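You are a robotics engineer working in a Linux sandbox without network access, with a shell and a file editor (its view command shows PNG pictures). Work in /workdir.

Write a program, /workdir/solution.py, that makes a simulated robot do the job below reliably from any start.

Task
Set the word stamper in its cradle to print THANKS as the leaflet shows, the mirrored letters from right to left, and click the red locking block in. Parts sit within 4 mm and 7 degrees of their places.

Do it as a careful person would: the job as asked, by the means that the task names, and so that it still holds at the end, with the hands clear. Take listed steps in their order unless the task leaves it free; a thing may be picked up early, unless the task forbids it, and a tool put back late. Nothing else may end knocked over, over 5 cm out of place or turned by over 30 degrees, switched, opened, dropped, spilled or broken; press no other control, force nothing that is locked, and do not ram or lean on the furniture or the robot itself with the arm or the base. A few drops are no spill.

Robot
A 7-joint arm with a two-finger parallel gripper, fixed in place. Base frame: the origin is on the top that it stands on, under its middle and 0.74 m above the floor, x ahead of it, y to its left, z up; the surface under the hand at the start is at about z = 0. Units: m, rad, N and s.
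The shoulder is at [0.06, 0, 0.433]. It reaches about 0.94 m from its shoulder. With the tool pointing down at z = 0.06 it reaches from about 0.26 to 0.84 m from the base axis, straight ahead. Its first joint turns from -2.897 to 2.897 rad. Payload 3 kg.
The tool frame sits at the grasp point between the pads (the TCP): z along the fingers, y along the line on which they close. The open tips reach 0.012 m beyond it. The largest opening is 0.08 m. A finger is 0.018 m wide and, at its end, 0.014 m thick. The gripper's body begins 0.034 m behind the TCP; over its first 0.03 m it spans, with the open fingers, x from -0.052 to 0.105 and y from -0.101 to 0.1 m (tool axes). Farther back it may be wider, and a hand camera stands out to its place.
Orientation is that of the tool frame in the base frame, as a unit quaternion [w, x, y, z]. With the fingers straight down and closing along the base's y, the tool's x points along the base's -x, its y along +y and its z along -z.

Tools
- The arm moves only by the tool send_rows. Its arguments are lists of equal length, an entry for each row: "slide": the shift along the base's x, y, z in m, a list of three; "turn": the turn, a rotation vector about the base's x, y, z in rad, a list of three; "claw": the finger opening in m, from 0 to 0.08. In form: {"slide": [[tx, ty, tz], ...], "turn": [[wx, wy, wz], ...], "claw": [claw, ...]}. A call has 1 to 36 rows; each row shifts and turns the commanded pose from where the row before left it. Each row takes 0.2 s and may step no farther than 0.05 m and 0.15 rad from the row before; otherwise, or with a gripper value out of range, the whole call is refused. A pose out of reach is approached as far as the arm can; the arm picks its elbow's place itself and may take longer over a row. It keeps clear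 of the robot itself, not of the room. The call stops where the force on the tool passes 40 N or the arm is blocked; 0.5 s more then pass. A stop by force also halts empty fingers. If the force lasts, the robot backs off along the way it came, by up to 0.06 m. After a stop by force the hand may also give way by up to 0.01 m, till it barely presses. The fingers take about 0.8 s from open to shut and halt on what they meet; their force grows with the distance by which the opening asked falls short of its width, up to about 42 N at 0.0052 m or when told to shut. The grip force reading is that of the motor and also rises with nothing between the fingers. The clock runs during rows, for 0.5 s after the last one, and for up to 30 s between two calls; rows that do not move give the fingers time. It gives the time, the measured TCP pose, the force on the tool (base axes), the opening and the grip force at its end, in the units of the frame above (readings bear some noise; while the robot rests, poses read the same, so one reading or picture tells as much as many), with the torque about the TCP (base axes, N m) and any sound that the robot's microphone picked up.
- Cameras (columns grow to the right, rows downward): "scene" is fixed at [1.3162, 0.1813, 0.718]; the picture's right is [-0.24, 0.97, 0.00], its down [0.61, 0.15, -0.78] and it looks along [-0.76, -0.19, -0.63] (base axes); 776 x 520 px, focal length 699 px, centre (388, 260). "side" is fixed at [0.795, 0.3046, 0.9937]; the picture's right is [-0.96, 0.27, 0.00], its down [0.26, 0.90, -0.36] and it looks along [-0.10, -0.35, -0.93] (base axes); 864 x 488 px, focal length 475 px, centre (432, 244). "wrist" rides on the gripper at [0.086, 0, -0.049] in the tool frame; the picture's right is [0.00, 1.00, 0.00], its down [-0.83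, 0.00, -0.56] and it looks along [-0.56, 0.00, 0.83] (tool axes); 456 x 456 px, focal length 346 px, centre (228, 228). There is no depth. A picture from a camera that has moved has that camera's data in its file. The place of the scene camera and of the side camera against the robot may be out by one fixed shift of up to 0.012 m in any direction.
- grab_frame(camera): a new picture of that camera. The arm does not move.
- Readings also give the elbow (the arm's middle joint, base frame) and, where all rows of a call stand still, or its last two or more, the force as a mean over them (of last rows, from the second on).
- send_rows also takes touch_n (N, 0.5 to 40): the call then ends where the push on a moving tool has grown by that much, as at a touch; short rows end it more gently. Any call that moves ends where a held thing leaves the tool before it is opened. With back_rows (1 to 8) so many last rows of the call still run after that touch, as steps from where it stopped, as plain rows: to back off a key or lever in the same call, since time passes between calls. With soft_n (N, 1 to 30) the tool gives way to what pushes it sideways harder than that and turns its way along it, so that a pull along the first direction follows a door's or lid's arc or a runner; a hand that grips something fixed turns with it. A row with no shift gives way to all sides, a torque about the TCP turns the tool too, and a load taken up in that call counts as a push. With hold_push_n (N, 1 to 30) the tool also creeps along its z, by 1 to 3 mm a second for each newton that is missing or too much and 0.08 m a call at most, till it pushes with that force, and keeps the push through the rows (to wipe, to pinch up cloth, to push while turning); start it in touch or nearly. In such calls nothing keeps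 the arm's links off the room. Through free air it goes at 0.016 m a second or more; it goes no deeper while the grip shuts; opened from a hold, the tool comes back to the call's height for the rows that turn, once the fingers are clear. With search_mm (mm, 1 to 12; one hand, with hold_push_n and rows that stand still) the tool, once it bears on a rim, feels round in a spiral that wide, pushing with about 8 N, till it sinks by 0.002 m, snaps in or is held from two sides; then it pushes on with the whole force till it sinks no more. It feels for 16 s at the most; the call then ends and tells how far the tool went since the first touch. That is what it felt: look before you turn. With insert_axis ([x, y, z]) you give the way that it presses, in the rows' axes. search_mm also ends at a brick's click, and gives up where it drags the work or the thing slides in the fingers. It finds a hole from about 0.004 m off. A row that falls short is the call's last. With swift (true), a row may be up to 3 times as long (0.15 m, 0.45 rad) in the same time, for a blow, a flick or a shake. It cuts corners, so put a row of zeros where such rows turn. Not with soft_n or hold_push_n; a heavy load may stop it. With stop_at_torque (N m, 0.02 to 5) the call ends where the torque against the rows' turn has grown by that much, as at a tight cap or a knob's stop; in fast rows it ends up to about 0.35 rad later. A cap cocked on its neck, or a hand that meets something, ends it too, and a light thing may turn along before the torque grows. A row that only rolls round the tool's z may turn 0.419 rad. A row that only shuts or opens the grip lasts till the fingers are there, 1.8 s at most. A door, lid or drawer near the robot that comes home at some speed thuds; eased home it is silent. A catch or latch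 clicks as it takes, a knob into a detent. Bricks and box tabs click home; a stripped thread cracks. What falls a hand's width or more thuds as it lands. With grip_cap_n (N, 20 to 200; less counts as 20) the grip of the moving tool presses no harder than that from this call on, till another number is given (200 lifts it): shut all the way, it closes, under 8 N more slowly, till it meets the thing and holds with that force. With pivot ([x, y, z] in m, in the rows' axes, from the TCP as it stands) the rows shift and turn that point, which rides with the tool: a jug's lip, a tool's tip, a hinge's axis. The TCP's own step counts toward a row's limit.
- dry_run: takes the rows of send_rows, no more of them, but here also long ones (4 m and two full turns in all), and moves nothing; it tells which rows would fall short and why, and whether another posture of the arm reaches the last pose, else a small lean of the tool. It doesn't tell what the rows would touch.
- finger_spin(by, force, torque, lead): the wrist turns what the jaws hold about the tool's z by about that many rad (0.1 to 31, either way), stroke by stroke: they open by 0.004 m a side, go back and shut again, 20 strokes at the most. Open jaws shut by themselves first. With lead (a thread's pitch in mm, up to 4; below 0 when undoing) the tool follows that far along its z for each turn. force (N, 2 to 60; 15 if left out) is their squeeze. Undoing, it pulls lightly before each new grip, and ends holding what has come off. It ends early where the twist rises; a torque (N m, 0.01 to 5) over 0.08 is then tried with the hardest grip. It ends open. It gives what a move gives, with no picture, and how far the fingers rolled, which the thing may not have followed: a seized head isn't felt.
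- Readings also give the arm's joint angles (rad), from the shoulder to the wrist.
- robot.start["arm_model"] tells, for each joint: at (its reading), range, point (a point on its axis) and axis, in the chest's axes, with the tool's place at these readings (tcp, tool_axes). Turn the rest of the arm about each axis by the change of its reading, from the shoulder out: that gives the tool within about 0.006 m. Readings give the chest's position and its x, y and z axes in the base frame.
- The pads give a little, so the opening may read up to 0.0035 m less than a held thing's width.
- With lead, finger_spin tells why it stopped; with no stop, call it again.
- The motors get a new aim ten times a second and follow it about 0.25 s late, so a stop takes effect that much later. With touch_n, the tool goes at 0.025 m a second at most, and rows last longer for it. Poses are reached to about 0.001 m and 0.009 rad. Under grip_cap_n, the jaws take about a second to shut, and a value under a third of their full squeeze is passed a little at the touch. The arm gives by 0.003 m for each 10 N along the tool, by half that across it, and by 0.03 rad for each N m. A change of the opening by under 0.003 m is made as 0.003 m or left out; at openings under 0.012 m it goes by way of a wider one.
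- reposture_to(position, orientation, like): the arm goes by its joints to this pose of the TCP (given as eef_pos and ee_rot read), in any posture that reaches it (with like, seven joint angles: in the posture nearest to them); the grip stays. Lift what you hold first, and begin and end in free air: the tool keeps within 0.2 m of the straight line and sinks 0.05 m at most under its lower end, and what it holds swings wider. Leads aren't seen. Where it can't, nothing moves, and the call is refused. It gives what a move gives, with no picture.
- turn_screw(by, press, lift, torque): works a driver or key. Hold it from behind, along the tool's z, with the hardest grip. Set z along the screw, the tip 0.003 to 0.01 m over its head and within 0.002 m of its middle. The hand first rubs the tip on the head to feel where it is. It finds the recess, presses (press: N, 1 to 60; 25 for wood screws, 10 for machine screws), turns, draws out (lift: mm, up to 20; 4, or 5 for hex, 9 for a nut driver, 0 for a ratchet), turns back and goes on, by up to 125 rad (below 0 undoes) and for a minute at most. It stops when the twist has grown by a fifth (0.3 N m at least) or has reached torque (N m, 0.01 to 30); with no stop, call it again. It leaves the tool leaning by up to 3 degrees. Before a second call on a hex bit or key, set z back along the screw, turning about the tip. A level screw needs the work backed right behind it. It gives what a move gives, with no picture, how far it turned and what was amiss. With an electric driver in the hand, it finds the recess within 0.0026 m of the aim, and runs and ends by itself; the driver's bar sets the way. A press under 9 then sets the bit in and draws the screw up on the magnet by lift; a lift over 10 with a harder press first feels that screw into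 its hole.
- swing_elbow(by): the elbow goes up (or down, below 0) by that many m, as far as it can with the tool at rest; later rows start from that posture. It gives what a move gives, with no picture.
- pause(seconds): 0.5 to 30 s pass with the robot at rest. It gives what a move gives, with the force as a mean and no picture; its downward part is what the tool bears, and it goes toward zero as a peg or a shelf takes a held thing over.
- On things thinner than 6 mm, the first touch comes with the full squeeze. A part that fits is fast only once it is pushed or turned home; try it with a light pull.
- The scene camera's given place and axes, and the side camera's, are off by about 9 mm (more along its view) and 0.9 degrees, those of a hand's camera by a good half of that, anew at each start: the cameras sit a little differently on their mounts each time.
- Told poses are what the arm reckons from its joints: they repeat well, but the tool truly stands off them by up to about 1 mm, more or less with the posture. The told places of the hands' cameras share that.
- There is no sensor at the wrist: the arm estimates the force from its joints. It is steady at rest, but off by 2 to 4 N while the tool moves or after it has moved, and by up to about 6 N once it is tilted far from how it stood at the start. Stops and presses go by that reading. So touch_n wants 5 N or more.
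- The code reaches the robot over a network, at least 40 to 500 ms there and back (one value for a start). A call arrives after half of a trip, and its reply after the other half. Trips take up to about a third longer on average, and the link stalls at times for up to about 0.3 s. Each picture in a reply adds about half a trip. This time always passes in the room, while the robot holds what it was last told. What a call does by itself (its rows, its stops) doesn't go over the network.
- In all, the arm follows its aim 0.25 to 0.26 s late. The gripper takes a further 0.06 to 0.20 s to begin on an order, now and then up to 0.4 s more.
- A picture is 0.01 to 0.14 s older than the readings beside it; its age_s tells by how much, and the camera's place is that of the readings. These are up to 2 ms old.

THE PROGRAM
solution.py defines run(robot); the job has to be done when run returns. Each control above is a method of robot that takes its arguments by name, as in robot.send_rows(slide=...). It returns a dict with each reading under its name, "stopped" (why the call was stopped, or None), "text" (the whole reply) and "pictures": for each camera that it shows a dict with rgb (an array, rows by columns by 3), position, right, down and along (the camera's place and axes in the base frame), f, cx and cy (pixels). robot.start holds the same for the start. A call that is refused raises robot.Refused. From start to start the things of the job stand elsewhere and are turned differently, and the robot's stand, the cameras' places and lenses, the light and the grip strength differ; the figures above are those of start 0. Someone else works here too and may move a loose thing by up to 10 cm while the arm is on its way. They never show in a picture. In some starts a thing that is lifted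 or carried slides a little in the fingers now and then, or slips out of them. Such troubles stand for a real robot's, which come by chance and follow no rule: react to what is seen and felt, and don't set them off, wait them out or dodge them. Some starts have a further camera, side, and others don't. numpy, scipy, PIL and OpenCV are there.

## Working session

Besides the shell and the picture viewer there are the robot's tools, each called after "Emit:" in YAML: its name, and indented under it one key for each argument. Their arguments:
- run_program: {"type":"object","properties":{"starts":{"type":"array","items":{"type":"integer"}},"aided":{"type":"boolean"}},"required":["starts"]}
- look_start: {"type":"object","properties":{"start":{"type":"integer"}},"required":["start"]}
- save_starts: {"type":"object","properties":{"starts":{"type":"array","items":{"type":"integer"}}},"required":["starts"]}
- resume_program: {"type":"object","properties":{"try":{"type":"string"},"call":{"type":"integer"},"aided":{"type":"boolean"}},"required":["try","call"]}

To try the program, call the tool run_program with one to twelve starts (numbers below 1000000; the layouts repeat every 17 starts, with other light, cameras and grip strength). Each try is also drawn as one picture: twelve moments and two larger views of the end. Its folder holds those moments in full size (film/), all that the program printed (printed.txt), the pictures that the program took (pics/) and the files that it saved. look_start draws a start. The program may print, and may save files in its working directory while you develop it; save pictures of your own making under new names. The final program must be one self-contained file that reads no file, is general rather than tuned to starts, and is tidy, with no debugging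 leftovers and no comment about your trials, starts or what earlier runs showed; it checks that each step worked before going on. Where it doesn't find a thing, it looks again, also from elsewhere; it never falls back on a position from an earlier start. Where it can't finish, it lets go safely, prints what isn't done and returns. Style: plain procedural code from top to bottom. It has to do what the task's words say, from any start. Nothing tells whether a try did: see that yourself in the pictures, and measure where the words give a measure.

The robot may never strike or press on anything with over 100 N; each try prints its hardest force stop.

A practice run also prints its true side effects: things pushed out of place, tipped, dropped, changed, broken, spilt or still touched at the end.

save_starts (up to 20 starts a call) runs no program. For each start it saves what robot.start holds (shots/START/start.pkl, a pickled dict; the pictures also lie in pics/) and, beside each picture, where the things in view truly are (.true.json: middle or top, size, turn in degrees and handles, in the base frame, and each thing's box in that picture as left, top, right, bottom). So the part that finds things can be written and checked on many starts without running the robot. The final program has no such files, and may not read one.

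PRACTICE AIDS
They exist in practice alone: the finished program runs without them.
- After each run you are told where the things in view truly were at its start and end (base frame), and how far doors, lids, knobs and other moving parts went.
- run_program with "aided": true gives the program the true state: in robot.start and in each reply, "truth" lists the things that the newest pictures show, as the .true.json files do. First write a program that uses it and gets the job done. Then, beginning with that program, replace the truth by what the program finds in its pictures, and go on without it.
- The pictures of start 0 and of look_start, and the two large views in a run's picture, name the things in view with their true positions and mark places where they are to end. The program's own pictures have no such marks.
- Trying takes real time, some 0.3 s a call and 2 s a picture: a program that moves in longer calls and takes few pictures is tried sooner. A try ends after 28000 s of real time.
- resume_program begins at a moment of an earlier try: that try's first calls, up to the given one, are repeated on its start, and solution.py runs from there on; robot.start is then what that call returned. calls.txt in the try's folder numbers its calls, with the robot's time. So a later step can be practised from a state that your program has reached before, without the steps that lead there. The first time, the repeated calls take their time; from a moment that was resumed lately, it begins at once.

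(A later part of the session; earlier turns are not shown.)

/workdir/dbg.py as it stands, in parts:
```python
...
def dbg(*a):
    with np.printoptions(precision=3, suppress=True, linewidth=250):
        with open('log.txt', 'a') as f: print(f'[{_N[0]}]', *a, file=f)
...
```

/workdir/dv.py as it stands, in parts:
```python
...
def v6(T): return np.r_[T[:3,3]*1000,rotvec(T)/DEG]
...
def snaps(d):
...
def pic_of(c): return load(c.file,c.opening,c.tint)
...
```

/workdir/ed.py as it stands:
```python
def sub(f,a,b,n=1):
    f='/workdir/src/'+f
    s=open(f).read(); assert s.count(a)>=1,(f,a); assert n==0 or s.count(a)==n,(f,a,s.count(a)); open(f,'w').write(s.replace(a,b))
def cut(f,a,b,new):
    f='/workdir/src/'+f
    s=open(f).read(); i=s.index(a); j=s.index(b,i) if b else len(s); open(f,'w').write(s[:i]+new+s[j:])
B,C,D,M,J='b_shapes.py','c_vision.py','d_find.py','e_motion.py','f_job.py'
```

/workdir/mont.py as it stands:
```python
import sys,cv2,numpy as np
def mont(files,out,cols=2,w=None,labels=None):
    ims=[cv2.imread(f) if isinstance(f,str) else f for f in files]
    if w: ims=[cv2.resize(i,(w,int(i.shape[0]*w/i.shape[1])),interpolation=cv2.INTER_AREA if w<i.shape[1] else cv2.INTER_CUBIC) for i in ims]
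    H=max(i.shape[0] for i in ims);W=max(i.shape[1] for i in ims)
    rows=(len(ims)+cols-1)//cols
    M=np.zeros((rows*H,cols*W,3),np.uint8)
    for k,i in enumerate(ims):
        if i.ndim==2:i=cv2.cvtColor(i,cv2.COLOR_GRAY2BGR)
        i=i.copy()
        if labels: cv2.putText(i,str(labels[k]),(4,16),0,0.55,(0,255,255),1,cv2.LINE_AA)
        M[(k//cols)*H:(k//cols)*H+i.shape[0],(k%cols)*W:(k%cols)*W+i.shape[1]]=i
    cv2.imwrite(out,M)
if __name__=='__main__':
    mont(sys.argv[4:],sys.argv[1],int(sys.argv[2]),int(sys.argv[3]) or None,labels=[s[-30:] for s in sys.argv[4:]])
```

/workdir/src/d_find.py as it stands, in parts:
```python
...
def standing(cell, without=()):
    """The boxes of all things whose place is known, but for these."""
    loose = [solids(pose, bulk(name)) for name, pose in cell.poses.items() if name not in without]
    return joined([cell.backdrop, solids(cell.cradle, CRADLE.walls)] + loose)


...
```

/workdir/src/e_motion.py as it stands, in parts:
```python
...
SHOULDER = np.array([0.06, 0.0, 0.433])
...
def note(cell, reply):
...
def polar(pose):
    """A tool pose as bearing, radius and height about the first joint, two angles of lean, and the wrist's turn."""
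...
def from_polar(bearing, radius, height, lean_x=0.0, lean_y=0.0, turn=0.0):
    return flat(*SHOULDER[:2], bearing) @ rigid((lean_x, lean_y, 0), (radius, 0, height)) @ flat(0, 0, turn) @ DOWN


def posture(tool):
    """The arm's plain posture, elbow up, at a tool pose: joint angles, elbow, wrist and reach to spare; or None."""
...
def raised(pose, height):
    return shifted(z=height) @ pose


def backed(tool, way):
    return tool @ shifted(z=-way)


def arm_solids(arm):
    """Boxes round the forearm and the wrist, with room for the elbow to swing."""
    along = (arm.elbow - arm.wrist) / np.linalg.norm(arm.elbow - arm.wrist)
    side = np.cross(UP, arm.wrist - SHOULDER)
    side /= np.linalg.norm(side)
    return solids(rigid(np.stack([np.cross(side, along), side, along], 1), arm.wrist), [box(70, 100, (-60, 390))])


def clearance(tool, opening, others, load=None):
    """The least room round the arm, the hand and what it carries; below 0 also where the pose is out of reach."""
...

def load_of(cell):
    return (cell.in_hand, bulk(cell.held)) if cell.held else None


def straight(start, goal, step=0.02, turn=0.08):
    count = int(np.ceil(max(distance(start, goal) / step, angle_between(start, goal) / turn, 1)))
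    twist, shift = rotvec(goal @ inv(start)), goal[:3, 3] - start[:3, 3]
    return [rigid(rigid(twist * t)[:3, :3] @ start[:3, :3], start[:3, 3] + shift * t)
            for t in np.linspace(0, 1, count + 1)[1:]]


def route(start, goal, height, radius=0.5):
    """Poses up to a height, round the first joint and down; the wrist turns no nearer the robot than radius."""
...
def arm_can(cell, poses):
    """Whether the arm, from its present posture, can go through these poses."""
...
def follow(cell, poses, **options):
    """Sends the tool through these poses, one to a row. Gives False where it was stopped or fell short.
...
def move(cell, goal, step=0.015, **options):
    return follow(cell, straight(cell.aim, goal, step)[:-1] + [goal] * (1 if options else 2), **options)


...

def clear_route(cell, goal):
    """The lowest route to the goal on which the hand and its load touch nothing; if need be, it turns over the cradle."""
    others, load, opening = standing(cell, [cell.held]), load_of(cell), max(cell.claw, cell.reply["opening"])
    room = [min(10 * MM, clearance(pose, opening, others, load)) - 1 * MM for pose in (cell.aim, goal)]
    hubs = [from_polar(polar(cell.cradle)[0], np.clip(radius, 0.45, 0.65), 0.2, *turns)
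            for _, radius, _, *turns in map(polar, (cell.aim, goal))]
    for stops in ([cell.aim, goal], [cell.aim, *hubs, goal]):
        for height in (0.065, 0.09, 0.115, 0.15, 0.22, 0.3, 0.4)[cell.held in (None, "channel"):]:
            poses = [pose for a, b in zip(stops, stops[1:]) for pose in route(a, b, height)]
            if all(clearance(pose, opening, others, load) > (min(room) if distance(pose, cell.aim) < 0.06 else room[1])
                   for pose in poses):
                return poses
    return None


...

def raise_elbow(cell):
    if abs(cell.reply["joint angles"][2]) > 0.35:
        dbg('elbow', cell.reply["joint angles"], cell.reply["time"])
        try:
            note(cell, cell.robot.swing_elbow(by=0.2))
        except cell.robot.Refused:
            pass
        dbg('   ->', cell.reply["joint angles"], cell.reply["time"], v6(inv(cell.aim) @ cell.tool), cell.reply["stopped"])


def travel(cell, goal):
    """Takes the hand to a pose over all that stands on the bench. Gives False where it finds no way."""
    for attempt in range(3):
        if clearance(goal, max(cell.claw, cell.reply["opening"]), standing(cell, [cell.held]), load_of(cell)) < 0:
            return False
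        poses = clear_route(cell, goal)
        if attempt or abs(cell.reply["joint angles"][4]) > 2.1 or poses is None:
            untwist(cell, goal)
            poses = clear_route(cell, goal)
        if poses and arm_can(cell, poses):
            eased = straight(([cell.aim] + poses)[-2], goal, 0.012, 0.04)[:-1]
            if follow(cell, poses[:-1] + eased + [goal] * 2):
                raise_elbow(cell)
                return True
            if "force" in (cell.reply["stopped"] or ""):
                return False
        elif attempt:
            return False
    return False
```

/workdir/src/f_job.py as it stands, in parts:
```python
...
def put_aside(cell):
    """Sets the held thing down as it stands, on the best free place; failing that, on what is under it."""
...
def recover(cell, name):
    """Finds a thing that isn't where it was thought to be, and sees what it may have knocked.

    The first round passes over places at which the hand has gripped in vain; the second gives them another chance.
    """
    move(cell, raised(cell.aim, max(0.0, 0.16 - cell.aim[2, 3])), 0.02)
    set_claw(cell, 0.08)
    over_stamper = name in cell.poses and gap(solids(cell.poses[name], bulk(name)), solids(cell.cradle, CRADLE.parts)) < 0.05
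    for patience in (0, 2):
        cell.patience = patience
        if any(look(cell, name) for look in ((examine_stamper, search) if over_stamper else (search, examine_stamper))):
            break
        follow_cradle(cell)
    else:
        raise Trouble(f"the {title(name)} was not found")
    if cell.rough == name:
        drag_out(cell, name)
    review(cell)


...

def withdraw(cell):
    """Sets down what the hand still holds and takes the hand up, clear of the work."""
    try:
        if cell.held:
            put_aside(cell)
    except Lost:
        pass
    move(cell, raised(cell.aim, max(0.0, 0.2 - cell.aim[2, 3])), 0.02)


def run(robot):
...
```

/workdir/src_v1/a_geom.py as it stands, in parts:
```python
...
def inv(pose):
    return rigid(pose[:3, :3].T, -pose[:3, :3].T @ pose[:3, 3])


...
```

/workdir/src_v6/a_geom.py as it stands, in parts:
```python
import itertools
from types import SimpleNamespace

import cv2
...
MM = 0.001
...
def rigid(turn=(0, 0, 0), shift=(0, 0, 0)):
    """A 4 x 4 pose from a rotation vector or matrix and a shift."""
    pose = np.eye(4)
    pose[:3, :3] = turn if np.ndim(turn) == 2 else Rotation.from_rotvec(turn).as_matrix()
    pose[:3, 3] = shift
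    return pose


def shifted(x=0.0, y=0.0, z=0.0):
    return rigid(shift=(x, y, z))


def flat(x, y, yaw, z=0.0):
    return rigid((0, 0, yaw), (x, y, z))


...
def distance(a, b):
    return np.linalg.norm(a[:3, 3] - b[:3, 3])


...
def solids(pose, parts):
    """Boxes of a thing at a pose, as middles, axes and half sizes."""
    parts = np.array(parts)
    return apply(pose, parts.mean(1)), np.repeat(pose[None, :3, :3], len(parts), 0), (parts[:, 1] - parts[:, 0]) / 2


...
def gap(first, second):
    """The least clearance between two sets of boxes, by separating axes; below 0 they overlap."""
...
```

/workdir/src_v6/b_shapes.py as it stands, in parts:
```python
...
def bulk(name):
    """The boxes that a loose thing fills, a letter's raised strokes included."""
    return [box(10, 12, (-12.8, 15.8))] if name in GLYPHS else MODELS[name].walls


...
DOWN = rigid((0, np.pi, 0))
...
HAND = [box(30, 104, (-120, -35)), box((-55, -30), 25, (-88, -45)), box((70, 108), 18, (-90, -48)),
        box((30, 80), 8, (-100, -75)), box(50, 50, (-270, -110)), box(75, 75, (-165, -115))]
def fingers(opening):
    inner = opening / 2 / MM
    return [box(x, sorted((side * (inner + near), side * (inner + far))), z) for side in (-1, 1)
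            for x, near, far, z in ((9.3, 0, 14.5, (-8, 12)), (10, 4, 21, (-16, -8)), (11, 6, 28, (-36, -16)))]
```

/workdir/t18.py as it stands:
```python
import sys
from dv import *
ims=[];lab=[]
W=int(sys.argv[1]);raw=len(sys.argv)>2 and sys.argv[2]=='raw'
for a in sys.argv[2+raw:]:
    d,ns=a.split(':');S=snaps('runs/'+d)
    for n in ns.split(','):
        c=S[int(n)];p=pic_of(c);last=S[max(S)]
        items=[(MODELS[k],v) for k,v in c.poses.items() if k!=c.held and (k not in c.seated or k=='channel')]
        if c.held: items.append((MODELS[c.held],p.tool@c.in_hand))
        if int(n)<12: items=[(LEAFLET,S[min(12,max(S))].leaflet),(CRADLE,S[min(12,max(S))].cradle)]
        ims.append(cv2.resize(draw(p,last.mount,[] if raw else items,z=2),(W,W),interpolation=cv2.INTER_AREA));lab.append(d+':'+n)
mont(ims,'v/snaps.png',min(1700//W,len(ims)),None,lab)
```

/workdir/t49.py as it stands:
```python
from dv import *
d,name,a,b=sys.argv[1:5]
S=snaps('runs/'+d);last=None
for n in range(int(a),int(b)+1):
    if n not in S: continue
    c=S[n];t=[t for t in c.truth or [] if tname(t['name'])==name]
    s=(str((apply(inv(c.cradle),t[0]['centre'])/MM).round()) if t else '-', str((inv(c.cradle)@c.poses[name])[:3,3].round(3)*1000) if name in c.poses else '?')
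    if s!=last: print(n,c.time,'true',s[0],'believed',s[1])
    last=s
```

```bash
cd /workdir && grep "^\[5[6-9]\]\|^\[6[0-9]\]\|^\[7[0-9]\]" runs/025_start26/log.txt | grep -v " line" | tr -s ' ' | cut -c1-190; python t49.py 025_start26 T 50 85; grep "^\[10[2-7]\]" runs/018_start9/log.txt | grep -v " line" | tr -s ' ' | cut -c1-160; python - <<'E'
from dv import *
S=snaps('runs/025_start26')
for n in range(60,69): print(n,S[n].joints,v6(pic_of(S[n]).tool))
E
python t18.py 420 025_start26:61,63,64,65
```

```text
[56] learn channel [np.float64(0.9), np.float64(0.9)] [-0.029]
[57] hold channel 0.65 [-0.1 0. 0.4 0. -0. -0. ]
[57] slid? 0.77 [-1.9 -0. 0.9 -0. 0.6 0. ]
[57] seat cradle 0.77 [-0. -0. -0. 0. 0. 0.]
[58] hold channel 0.85 [-0.1 0.1 -0.2 0. -0.2 -0.1]
[58] seat cradle 0.81 [-0. -0.4 0. 0. -0. 0.1]
[58] down True [ 0.9 0.4 2.4 0.3 -0.1 0.2] [1.1, -4.2, -1.6]
[58] home True [ 0.1 0.3 -0. 0.3 -0.2 0.2] [1.2, -4.2, 0.1]
[59] seat cradle 0.87 [-0.4 -0.5 0. 0. 0. 0. ]
[59] seat channel 0.75 True [ 0.3 -1.4 -0.1 -0.4 0.2 -0. ]
[59] seated channel True [ 0.8 -0.7 -0.1 -0. 0. 0.2]
[59] plan T [-0.17 0.41 0.02 0. -0. -0.87] 0.038 [ 0.18 0.49 0.02 -0. 0. 0. ]
[61] track T 0.0 [ 0. 0. 0. 0. 0. -0.]
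[61] LOST T
[61] elbow [0.394, 0.243, -0.553, 2.339, 0.141, 1.054, -0.101] 458.6
[61] -> [0.394, 0.243, -0.553, 2.337, 0.141, 1.054, -0.101] 459.6 [-0.5 0.2 -0.1 0.1 0. -0. ] None
[62] search T [ 0.462 -0.071 0.013] {'S', 'T', 'N', 'Y', 'R'} []
[63] seat cradle 0.87 [-0. 0.3 -0. 0. -0. -0. ]
[63] seat channel 0.76 True [ 0. 0.2 0. -0. 0. -0. ]
[63] seated channel True [ 0.9 -0.7 -0.1 -0.1 0. 0.2]
[63] plan T [-0.35 0.43 0.02 -0.09 -0.15 -0.52] 0.032 [ 0.18 0.5 0.02 -0. 0.17 3.14]
[63] untwist [-0.082, 0.305, 0.115, 2.389, -0.325, 0.0, -2.892]
[63] untwist [0.091, 0.347, -0.002, 2.107, 0.002, 0.688, 0.531]
[63] plan T perched [-0.36 0.43 0.02 -0.22 -0.27 -0.69] 0.04110834962563159 False
[63] untwist [0.091, 0.346, -0.003, 2.107, 0.003, 0.689, 0.529]
[63] untwist [0.117, 0.349, -0.03, 2.107, 0.017, 0.686, 0.71]
[63] plan T perched [-0.35 0.43 0.02 -0.29 -0.2 -0.96] 0.035203752123693595 False
[63] untwist [0.119, 0.349, -0.031, 2.107, 0.019, 0.686, 0.71]
[63] untwist [0.105, 0.347, -0.017, 2.11, 0.009, 0.684, 1.002]
[63] plan T perched [-0.35 0.43 0.02 -0.29 -0.2 2.18] 0.03520375212369359 False
[63] grip T 0.0286 31.9 [2.0, -1.2, 0.6] [ 0.3 -0.2 0.5 0.1 -0. 0.1]
[64] learn T [np.float64(0.63), np.float64(0.19)] [-0.022]
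[64] untwist [-0.23, 0.675, -0.173, 2.306, -1.787, 0.178, -0.412]
[64] sound heard: thud
[64] DROP T [ 634.2 -38.8 239. 37.2 -171.3 1.9] 526.0 0.0 the held thing left the tool; the commanded pose is now the 
[64] LOST T
[67] elbow [-0.398, 0.703, 0.398, 1.829, -0.244, 0.684, -1.552] 549.4
[67] -> [-0.278, 0.674, 0.267, 1.834, -0.106, 0.67, -1.637] 550.5 [ 0.5 0.1 -0.2 -0. -0. 0. ] None
[68] elbow [-0.283, 0.937, 0.485, 1.408, -0.469, 1.014, -2.908] 555.4
[68] -> [-0.201, 0.906, 0.372, 1.417, -0.358, 0.988, -2.962] 556.5 [ 0.1 -0. -0.5 -0.1 0. 0.1] None
[69] perched T 0.16 [-67.5 27.5 21. ] 5
[70] search T [ 0.631 -0.04 0.016] {'S', 'A'} [array([0.46 , 0.069, 0.013]), array([0.504, 0.148, 0.013]), array([ 0.84 , -0.045, 0.013])]
[72] elbow [0.169, 1.346, -0.387, 0.791, 0.314, 1.058, 1.543] 583.9
[72] -> [0.169, 1.346, -0.387, 0.791, 0.314, 1.058, 1.543] 585.3 [-0.2 0. 0.1 -0.1 -0.1 -0. ] None
[74] elbow [-0.281, 1.234, 0.363, 1.025, -0.447, 0.852, -2.967] 600.4
[74] -> [-0.195, 1.204, 0.213, 1.038, -0.264, 0.822, -3.037] 601.5 [0.3 0.3 0.4 0.1 0.1 0.2] None
[75] fallen T 5 1.58 (array([840.6, -45.4, 12. , 48.5, 94.7, 94.7]), array([ 0.811, 0.585, -0. ]), np.float64(0.8028036578284157))
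[76] seat cradle 0.88 [-0.2 0. -0. 0. -0. 0. ]
[76] seat channel 0.75 True [-0.1 0.1 0. 0. -0. 0. ]
[76] seated channel True [ 0.9 -0.7 -0.1 -0. -0. 0.2]
[76] plan T [-0.06 0.78 0.02 0.11 -0.14 0.68] 0.025 [0.33 0.67 0.02 0.17 0. 1.57]
[77] track T 0.97 [ 0.1 0. 0.6 -0. 0.3 0. ]
[78] track T 0.86 [-0.3 0. 0.9 0. 0.1 -0. ]
[78] track T 0.85 [ 0.1 0. -0.7 -0. -0.1 0. ]
[78] grip T 0.0197 32.2 [1.5, 0.5, 1.0] [-0.1 0.3 -0. 0. -0.1 0.1]
[79] learn T [np.float64(0.9), np.float64(0.9)] [0.096]
50 None true [239. 127.  13.] believed [239. 127.  12.]
58 None true [239. 127.  13.] believed [240. 127.  12.]
59 None true [240. 127.  13.] believed [240. 127.  12.]
60 None true [240. 128.  13.] believed [240. 127.  12.]
61 None true [234. 211.  13.] believed [239. 128.  12.]
63 None true [234. 211.  13.] believed [234. 210.  12.]
64 None true [234. 210.  13.] believed [234. 210.  12.]
65 None true [-140.  103.   12.] believed [70. 97. 16.]
76 None true [-140.  103.   12.] believed [-139.  102.   12.]
78 None true [-140.  103.   12.] believed [-140.  102.   12.]
79 None true [-139.  102.   12.] believed [-140.  102.   12.]
80 None true [   7. -157.   42.] believed [-140.  102.   12.]
81 None true [   6. -158.   12.] believed [   6. -158.   12.]
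82 None true [   6. -158.   12.] believed [   5. -157.   12.]
83 None true [   7. -158.   12.] believed [   6. -158.   12.]
84 None true [182. -41.  46.] believed [   6. -158.   12.]
85 None true [180. -41.  14.] believed [181. -41.  13.]
[102] seat cradle 0.87 [-0. -0.2 -0. 0. -0. -0. ]
[102] seat channel 0.78 True [ 0.6 -0.2 -0.6 0.1 -0. 0.2]
[102] check T T 0.93 [0. 0.]
[102] seated channel True [ 1. -0.3 -0. 0. 0. 0.1]
[102] check H H 0.88 [0. 0.]
[102] plan A [ 0.18 0.4 0.02 -0. 0. 3.14] 0.038 False
[103] track A 0.97 [ 1.1 0.9 -0. -0. -0. -5. ]
[104] track A 0.96 [ 0.2 0. -0. -0. -0. -0. ]
[104] track A 0.96 [-0.1 -0. -0. -0. -0. -0.1]
[104] grip A 0.0234 30.3 [2.3, 1.4, 0.4] [ 0.3 0.2 -0.2 0.2 0. -0. ]
[105] learn A [np.float64(0.72), np.float64(0.72)] [0.213]
[105] FORCED A [ 6. 5. 43.2 0. 0. -17.3]
[105] DROP A [678.3 50.2 153.6 177.6 -26.6 0. ] 780.1 0.0 
[105] LOST A
[107] elbow [0.745, 0.792, -0.604, 1.794, 0.48, 0.735, 1.401] 799.3
[107] -> [0.564, 0.723, -0.401, 1.808, 0.25, 0.686, 1.541] 800.7 [-0.1 -0.3 1. -0. -0.1 -0. ] None
60 [0.276, 0.501, -0.271, 2.553, 0.894, 0.161, 0.199] [460.65 -70.29  95.72  90.03 155.82  -0.14]
61 [0.108, 0.627, -0.093, 2.475, 0.993, 0.065, 0.03] [462.36 -69.05  55.34  85.27 158.28   0.33]
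62 [0.394, 0.243, -0.553, 2.337, 0.141, 1.054, -0.101] [ 472.67  -66.8   230.13  -13.27 -153.56   -2.93]
63 [0.031, 0.611, -0.021, 2.189, -0.417, -0.11, -2.789] [ 675.81   50.24  160.9  -174.2    -7.73  -39.33]
64 [-0.246, 0.74, -0.152, 2.257, -1.855, 0.188, -0.337] [ 465.85 -147.01   24.61  131.88 -101.34   23.24]
65 [0.059, 1.047, 0.059, 1.031, -0.042, 1.557, 0.021] [ 727.34   64.6   182.69    6.97 -151.56    1.31]
66 [0.038, 0.501, 0.052, 2.159, -0.072, 0.384, 0.058] [640.58  56.74 172.17  -7.93 174.26   0.25]
67 [0.501, 0.71, -0.326, 1.787, 0.168, 0.695, 1.597] [701.19 117.99 172.19 118.37 129.73  -6.23]
68 [-0.278, 0.674, 0.267, 1.834, -0.106, 0.67, -1.637] [ 701.43   -4.03  172.36 -129.78  119.03    6.81]
```

View /workdir/v/snaps.png

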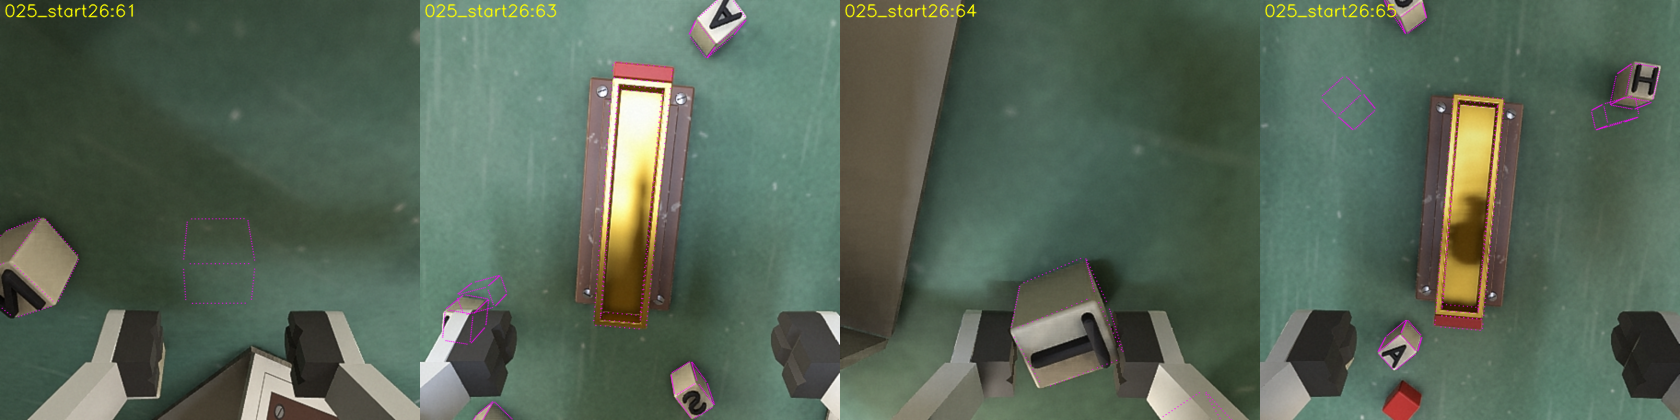

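```bash
cd /workdir && cat > t51.py <<'E'
from dv import *
exec(open('/workdir/src/f_job.py').read())
S=snaps('runs/025_start26');c=S[64];p=pic_of(c)
c.aim=raised(p.tool,.02);c.claw=0;c.reply=dict(opening=.0286);c.held='T';c.in_hand=inv(p.tool)@c.poses['T']
others=standing(c,['T']);load=load_of(c)
def why(t):
    a=posture(t)
    if a is None: return 'unreach'
    parts=[solids(t,[b]) for b in HAND]+[solids(t,fingers(.03)),arm_solids(a)]
    g=[gap(x,others) for x in parts]
    return 'part%d %.0f j%s'%(np.argmin(g),min(g)*1000,a.joints[3:])
print(polar(c.aim))
for h in (0,.02,.05,.08,.12,.2): print('up',h,why(raised(c.aim,h)),'| back',why(backed(c.aim,h)))
for h in (0,.02,.05,.08,.12,.2): print('from back',h,why(raised(backed(p.tool,.07),h)))
for h in (0,.02,.05,.08,.12,.2): print('out',h,why(from_polar(*(polar(c.aim)+[h,h/2,h/4,0,0,0]))))
E
python t51.py; grep -c untwist runs/01[6-9]*/log.txt runs/02*/log.txt | grep -v ":0"
```

```text
[-0.35  0.43  0.04 -0.29 -0.2   2.18]
up 0 part2 8 j[ 2.35  1.28 -0.35 -3.11] | back part2 8 j[ 2.35  1.28 -0.35 -3.11]
up 0.02 part2 8 j[ 2.33  1.48 -0.34 -3.31] | back part2 10 j[ 2.35  1.46 -0.34 -3.27]
up 0.05 part7 -9 j[ 2.43 -1.63  0.27 -0.65] | back part7 8 j[ 2.44 -1.65  0.28 -0.59]
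up 0.08 part7 -4 j[ 2.49 -1.49  0.27 -0.79] | back part7 22 j[ 2.52 -1.52  0.28 -0.71]
up 0.12 part7 5 j[ 2.57 -1.29  0.28 -0.99] | back part7 43 j[ 2.61 -1.33  0.3  -0.86]
up 0.2 part7 34 j[ 2.68 -0.85  0.38 -1.41] | back part7 95 j[ 2.75 -0.9   0.41 -1.21]
from back 0 part7 15 j[ 2.45 -1.65  0.28 -0.58]
from back 0.02 part2 17 j[ 2.49 -1.56  0.28 -0.66]
from back 0.05 part7 22 j[ 2.56 -1.41  0.28 -0.82]
from back 0.08 part7 30 j[ 2.61 -1.25  0.3  -0.98]
from back 0.12 part7 44 j[ 2.68 -1.02  0.34 -1.19]
from back 0.2 part2 64 j[ 2.73 -0.67  0.5  -1.52]
out 0 part2 8 j[ 2.35  1.28 -0.35 -3.11]
out 0.02 part2 -6 j[ 2.28  1.47 -0.34 -3.31]
out 0.05 part2 -24 j[ 2.29 -1.66  0.27 -0.61]
out 0.08 part2 -15 j[ 2.28 -1.57  0.27 -0.71]
out 0.12 part2 3 j[ 2.25 -1.45  0.27 -0.82]
out 0.2 part2 44 j[ 2.19 -1.22  0.29 -1.05]
runs/016_start16/log.txt:1
runs/016_start2/log.txt:2
runs/017_start2/log.txt:26
runs/018_start11/log.txt:16
runs/018_start2/log.txt:5
runs/018_start9/log.txt:1
runs/019_start26/log.txt:4
runs/025_start26/log.txt:13
runs/025_start30/log.txt:1
```

```bash
cd /workdir && python - <<'E'
from dv import *
import re
def fk(q):
    # plain chain with the constants of e_motion
    T=shifted(*SHOULDER)@flat(0,0,q[0])@rigid((0,q[1],0))@flat(0,0,q[2])@shifted(.0825,0,.316)@rigid((0,q[3],0))@shifted(-.0825,0,.384)@flat(0,0,q[4])
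    return T[:3,3]
for d in sorted(glob.glob('runs/01[6-9]*')+glob.glob('runs/02*')):
    for l in open(d+'/log.txt'):
        if 'untwist' in l:
            q=eval(l.split('untwist')[1]); w=fk(q)
            if w[2]<.4 or abs(q[4])>1: print(d,l.strip(),w)
E
```

```text
runs/016_start2 [39] untwist [0.857, 0.464, -0.166, 2.51, -0.351, -0.293, -2.841] [0.34 0.23 0.32]
runs/017_start2 [65] untwist [0.913, 0.471, -0.246, 2.496, -0.487, -0.297, -2.705] [0.35 0.22 0.32]
runs/017_start2 [126] untwist [0.909, 0.469, -0.244, 2.496, -0.49, -0.295, -2.709] [0.35 0.22 0.32]
runs/017_start2 [142] untwist [0.932, 0.476, -0.281, 2.484, -0.576, -0.298, -2.627] [0.36 0.22 0.32]
runs/018_start11 [20] untwist [0.356, 0.621, -0.801, 1.904, -2.087, -0.527, -0.929] [ 0.58 -0.17  0.46]
runs/018_start2 [30] untwist [0.515, 0.499, 0.077, 2.169, -2.121, -0.066, -1.211] [0.45 0.26 0.37]
runs/018_start2 [108] untwist [0.756, 0.3, 0.026, 2.396, -0.005, 0.002, -3.157] [0.35 0.29 0.4 ]
runs/018_start9 [130] untwist [-0.017, 0.304, 0.068, 2.396, -0.199, -0.009, -2.986] [0.47 0.02 0.4 ]
runs/019_start26 [96] untwist [-0.07, 0.305, 0.112, 2.395, -0.26, -0.005, -2.95] [0.47 0.02 0.4 ]
runs/025_start26 [63] untwist [-0.082, 0.305, 0.115, 2.389, -0.325, 0.0, -2.892] [0.47 0.01 0.4 ]
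runs/025_start26 [64] untwist [-0.23, 0.675, -0.173, 2.306, -1.787, 0.178, -0.412] [ 0.43 -0.16  0.27]
runs/025_start26 [106] untwist [0.038, 0.607, -0.002, 2.201, -0.246, -0.117, -2.944] [0.51 0.02 0.31]
runs/025_start26 [168] untwist [0.066, 0.606, 0.007, 2.213, -0.038, -0.127, -3.128] [0.51 0.03 0.31]
runs/025_start26 [196] untwist [-0.072, 0.304, 0.112, 2.393, -0.281, 0.002, -2.932] [0.47 0.02 0.4 ]
```

```bash
cd /workdir && cp -r src src_v7 && cat > e8.py <<'E'
from ed import *
cut(M,'def clear_route(','def raise_elbow','''def room_at(cell, tool):
    """The clearance that the hand, as it is now, would have at a pose."""
    load = (cell.in_hand, bulk(cell.held)) if cell.held else None
    return clearance(tool, max(cell.claw, cell.reply["opening"]), standing(cell, [cell.held]), load)


def ways_out(cell):
    """The two ways to begin a move: from where the hand is, or after drawing back along the fingers."""
    return [cell.aim], straight(cell.aim, backed(cell.aim, 0.07))


def rise(cell, height):
    """Takes the hand up to a height by the roomier way."""
    if cell.aim[2, 3] < height:
        ways = [way + straight(way[-1], raised(way[-1], max(0, height - way[-1][2, 3]))) for way in ways_out(cell)]
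        poses = max(ways, key=lambda way: min(0.02, *(room_at(cell, pose) for pose in way[1:])))
        follow(cell, poses + poses[-1:])


def clear_route(cell, goal):
    """The lowest route to the goal on which the hand and its load touch nothing; if need be, by way of the cradle."""
    at_start, at_goal = (min(10 * MM, room_at(cell, pose)) - 1 * MM for pose in (cell.aim, goal))
    hubs = [from_polar(polar(cell.cradle)[0], np.clip(radius, 0.45, 0.65), 0.2, *turns)
            for _, radius, _, *turns in map(polar, (cell.aim, goal))]
    heights = [0.065] * (cell.held not in (None, "channel")) + [0.09, 0.115, 0.15, 0.22, 0.3, 0.4]
    for between, way_out, height in itertools.product(([], hubs), ways_out(cell), heights):
        stops = [way_out[-1], *between, goal]
        poses = way_out[1:] + [pose for a, b in zip(stops, stops[1:]) for pose in route(a, b, height)]
        if all(room_at(cell, pose) > (min(at_start, at_goal) if distance(pose, cell.aim) < 0.06 else at_goal)
               for pose in poses):
            return poses
    return None


def untwist(cell, goal):
    """High over the cradle, brings the arm into its plain posture, with the wrist turned as the goal needs it."""
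    rise(cell, 0.17)
    bearing = polar(cell.cradle)[0]
    poses = clear_route(cell, from_polar(bearing, 0.58, 0.25, *polar(cell.aim)[3:]))
    if poses and arm_can(cell, poses):
        follow(cell, poses)
    home = from_polar(bearing, 0.58, 0.3, turn=np.clip(polar(goal)[5], -1.7, 3.3))
    dbg('untwist', cell.reply["joint angles"], v6(cell.aim), gap(solids(cell.aim, HAND), cell.backdrop))
    if cell.aim[2, 3] > 0.15 and gap(solids(cell.aim, HAND), cell.backdrop) > 0.06:
        orientation = np.roll(Rotation.from_matrix(home[:3, :3]).as_quat(), 1).tolist()
        with suppress(cell.robot.Refused):
            note(cell, cell.robot.reposture_to(position=home[:3, 3].tolist(), orientation=orientation,
                                               like=posture(home).joints.tolist()))
            cell.aim = cell.tool


''')
cut(M,'def raise_elbow','def travel','''def raise_elbow(cell):
    if abs(cell.reply["joint angles"][2]) > 0.35:
        with suppress(cell.robot.Refused):
            note(cell, cell.robot.swing_elbow(by=0.2))


''')
cut(M,'def load_of','def straight','')
sub(M,'if clearance(goal, max(cell.claw, cell.reply["opening"]), standing(cell, [cell.held]), load_of(cell)) < 0:','if room_at(cell, goal) < 0:')
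sub('a_geom.py','import itertools\n','import itertools\nfrom contextlib import suppress\n')
sub(J,'    move(cell, raised(cell.aim, max(0.0, 0.16 - cell.aim[2, 3])), 0.02)\n','    rise(cell, 0.16)\n')
cut(J,'def withdraw','def run','''def withdraw(cell):
    """Sets down what the hand still holds and takes the hand up, clear of the work."""
    with suppress(Lost):
        if cell.held:
            put_aside(cell)
    if cell.backdrop is not None:
        rise(cell, 0.2)


''')
E
python e8.py && python build.py && python chk.py && cat >> t51.py <<'E'
t0=time.time();c.front=c.cradle@shifted(y=-.29)
r=clear_route(c,raised(c.cradle@shifted(0,-.1),.06)@DOWN);print(r and len(r),time.time()-t0)
t0=time.time()
for _ in range(100): room_at(c,c.aim)
print((time.time()-t0)*10,'ms')
t0=time.time()
for _ in range(100): standing(c,[c.held])
print((time.time()-t0)*10,'ms')
E
sed -i 's/;load=load_of(c)//' t51.py; python t51.py | tail -3; sed -n '/^def travel/,$p' src/e_motion.py
```

```text
1877 lines
unused globals {'time', 'run', '_LOG'}
29 0.09186863899230957
1.0095715522766113 ms
0.16407012939453125 ms
def travel(cell, goal):
    """Takes the hand to a pose over all that stands on the bench. Gives False where it finds no way."""
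    for attempt in range(3):
        if room_at(cell, goal) < 0:
            return False
        poses = clear_route(cell, goal)
        if attempt or abs(cell.reply["joint angles"][4]) > 2.1 or poses is None:
            untwist(cell, goal)
            poses = clear_route(cell, goal)
        if poses and arm_can(cell, poses):
            eased = straight(([cell.aim] + poses)[-2], goal, 0.012, 0.04)[:-1]
            if follow(cell, poses[:-1] + eased + [goal] * 2):
                raise_elbow(cell)
                return True
            if "force" in (cell.reply["stopped"] or ""):
                return False
        elif attempt:
            return False
    return False
```

```bash
cd /workdir && python - <<'E'
from ed import *
sub(M,'return [cell.aim], straight(cell.aim, backed(cell.aim, 0.07))','return [cell.aim], [cell.aim] + straight(cell.aim, backed(cell.aim, 0.07))')
E
grep -n '' src/*.py | awk -F: '{l=$0; sub(/^[^:]*:[^:]*:/,"",l); if (length(l)>120 && l !~ /^ *dbg/) print $1":"$2":"l}' | sed 's/^src\///'
```

```text
c_vision.py:229:    mask = silhouette(pic, mount, pose, body, 1 * MM) & ~silhouette(pic, mount, pic.tool, fingers(pic.opening), 0.7 * MM)
c_vision.py:244:    return SimpleNamespace(points=eye[:3, 3] + sight * (depth[keep, None] - 0.1 * MM), faces=np.stack([-sight, sight], 1),
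d_find.py:26:    fits = [refine([pic], mount, CRADLE, guess @ shifted(x * MM), (5, 4, 3, 2, 2), cover=solids(guess, load)) for x in (-5, 0, 5)]
d_find.py:156:    guesses = [pose for pic, patch in views for pose, found in block_fits(pic, mount, name, patch, cover) if found > 0.4]
d_find.py:170:    colours = np.array([behind(pic, mount, red_mask(pic) if name == "lock" else letter_mask(pic), grid) for pic in pics])
d_find.py:172:    seen = ~np.array([hidden(grid[likely], (pic.tool @ mount)[:3, 3], joined([known, solids(pic.tool, fingers(pic.opening))]))
d_find.py:175:    filled[likely] = ((seen & (colours[:, likely] > 0.3)).sum(0) >= 2) * 0.25 ** (seen & (colours[:, likely] <= 0.3)).sum(0)
d_find.py:210:    votes = sum((behind(pic, mount, brass_mask(pic), grid) > 0.5) - 1.0 * (behind(pic, mount, pic.redness < 0.2, grid) > 0.5)
f_job.py:47:                                    (0, 0.2, 90, 0.3), (0, 0.22, 180, 0.45), (0.05, 0.24, 180, 0.7), (0, 0.16, 180, 0.6)):
f_job.py:132:    """Looks for a loose thing, first round where it last was, then all over the bench, and closely at what may be it."""
f_job.py:138:        (0, 0.3), (-0.35, 0.5), (-0.25, 0.75), (0, 0.75), (0.25, 0.75), (0.35, 0.5), (0, 0.55), (0.7, 0.35), (-0.7, 0.35))]
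f_job.py:181:        pose, better = best_of(refine([pic], cell.mount, cell.looks, guess, (4, 3, 2, 2), loose, axes) for guess in guesses)
f_job.py:294:        holds = [(body(name) if pose[2, 2] > 0 else box(50, 11, (0, 20)), 1), (box(50, 11, (0, 44)) + 5 * MM * pose[2, 1] * np.eye(3)[1], 2)]
f_job.py:369:            yield awkwardness(tool), pose, tool, 22 * MM, raised(resting("channel", rigid((side * 131 * DEG, 0, 0))), 14 * MM)
f_job.py:404:    for room, (cost, tool, width) in itertools.product((1.5 * MM, -0.5 * MM), sorted(grips, key=lambda entry: entry[0])):
f_job.py:476:        if name in WORD and plan.goal is None and read_face(pic, cell.mount, cell.poses[name] @ GLYPH_FACE, 1, [name])[0] < 0.65:
f_job.py:528:    fits = [refine([pic], cell.mount, MODELS[name], pic.tool @ guess, (4, 3, 2, 2), slack, pic.tool[:3, :3]) for guess in guesses]
f_job.py:581:    "channel": [(-2.5, 1.6, 2.5, 14, 3.5), (-2.5, 1.6, -4.5, 14, 3.5), (1.8, 1.6, -4.5, 14, 3.5), (1.8, 1.2, -4.5, 14, 0),
f_job.py:583:    "lock": [(0.2, 1, 2.5, 10, 0), (0.2, 1, -2.8, 10, 0), (0.2, -0.8, -2.8, 10, 0), (0.2, -0.8, -2.8, 0, 0), (0.2, 0, -8, 0, 0)],
f_job.py:638:            move(cell, shifted(*seat_of(cell, cell.held)[:3, 0] * -(back + off_seat(cell)[0])) @ cell.aim, 0.0012, touch_n=8)
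f_job.py:643:    """Puts the held thing in its seat by sight, with its aim shifted a little at each retry. Gives True where it is in."""
f_job.py:693:    over_stamper = name in cell.poses and gap(solids(cell.poses[name], bulk(name)), solids(cell.cradle, CRADLE.parts)) < 0.05
f_job.py:733:    """The first thing that is not in its seat; but before it, what hasn't been found or lies in the stamper out of turn."""
f_job.py:770:    cell = SimpleNamespace(robot=robot, claw=0.08, mount=CAMERA, tint=None, cradle=None, backdrop=None, front=None, overviews=[],
f_job.py:781:        print(f"Not done, since {why}. Not in place:", ", ".join(title(name) for name in ORDER if name not in cell.seated))
```

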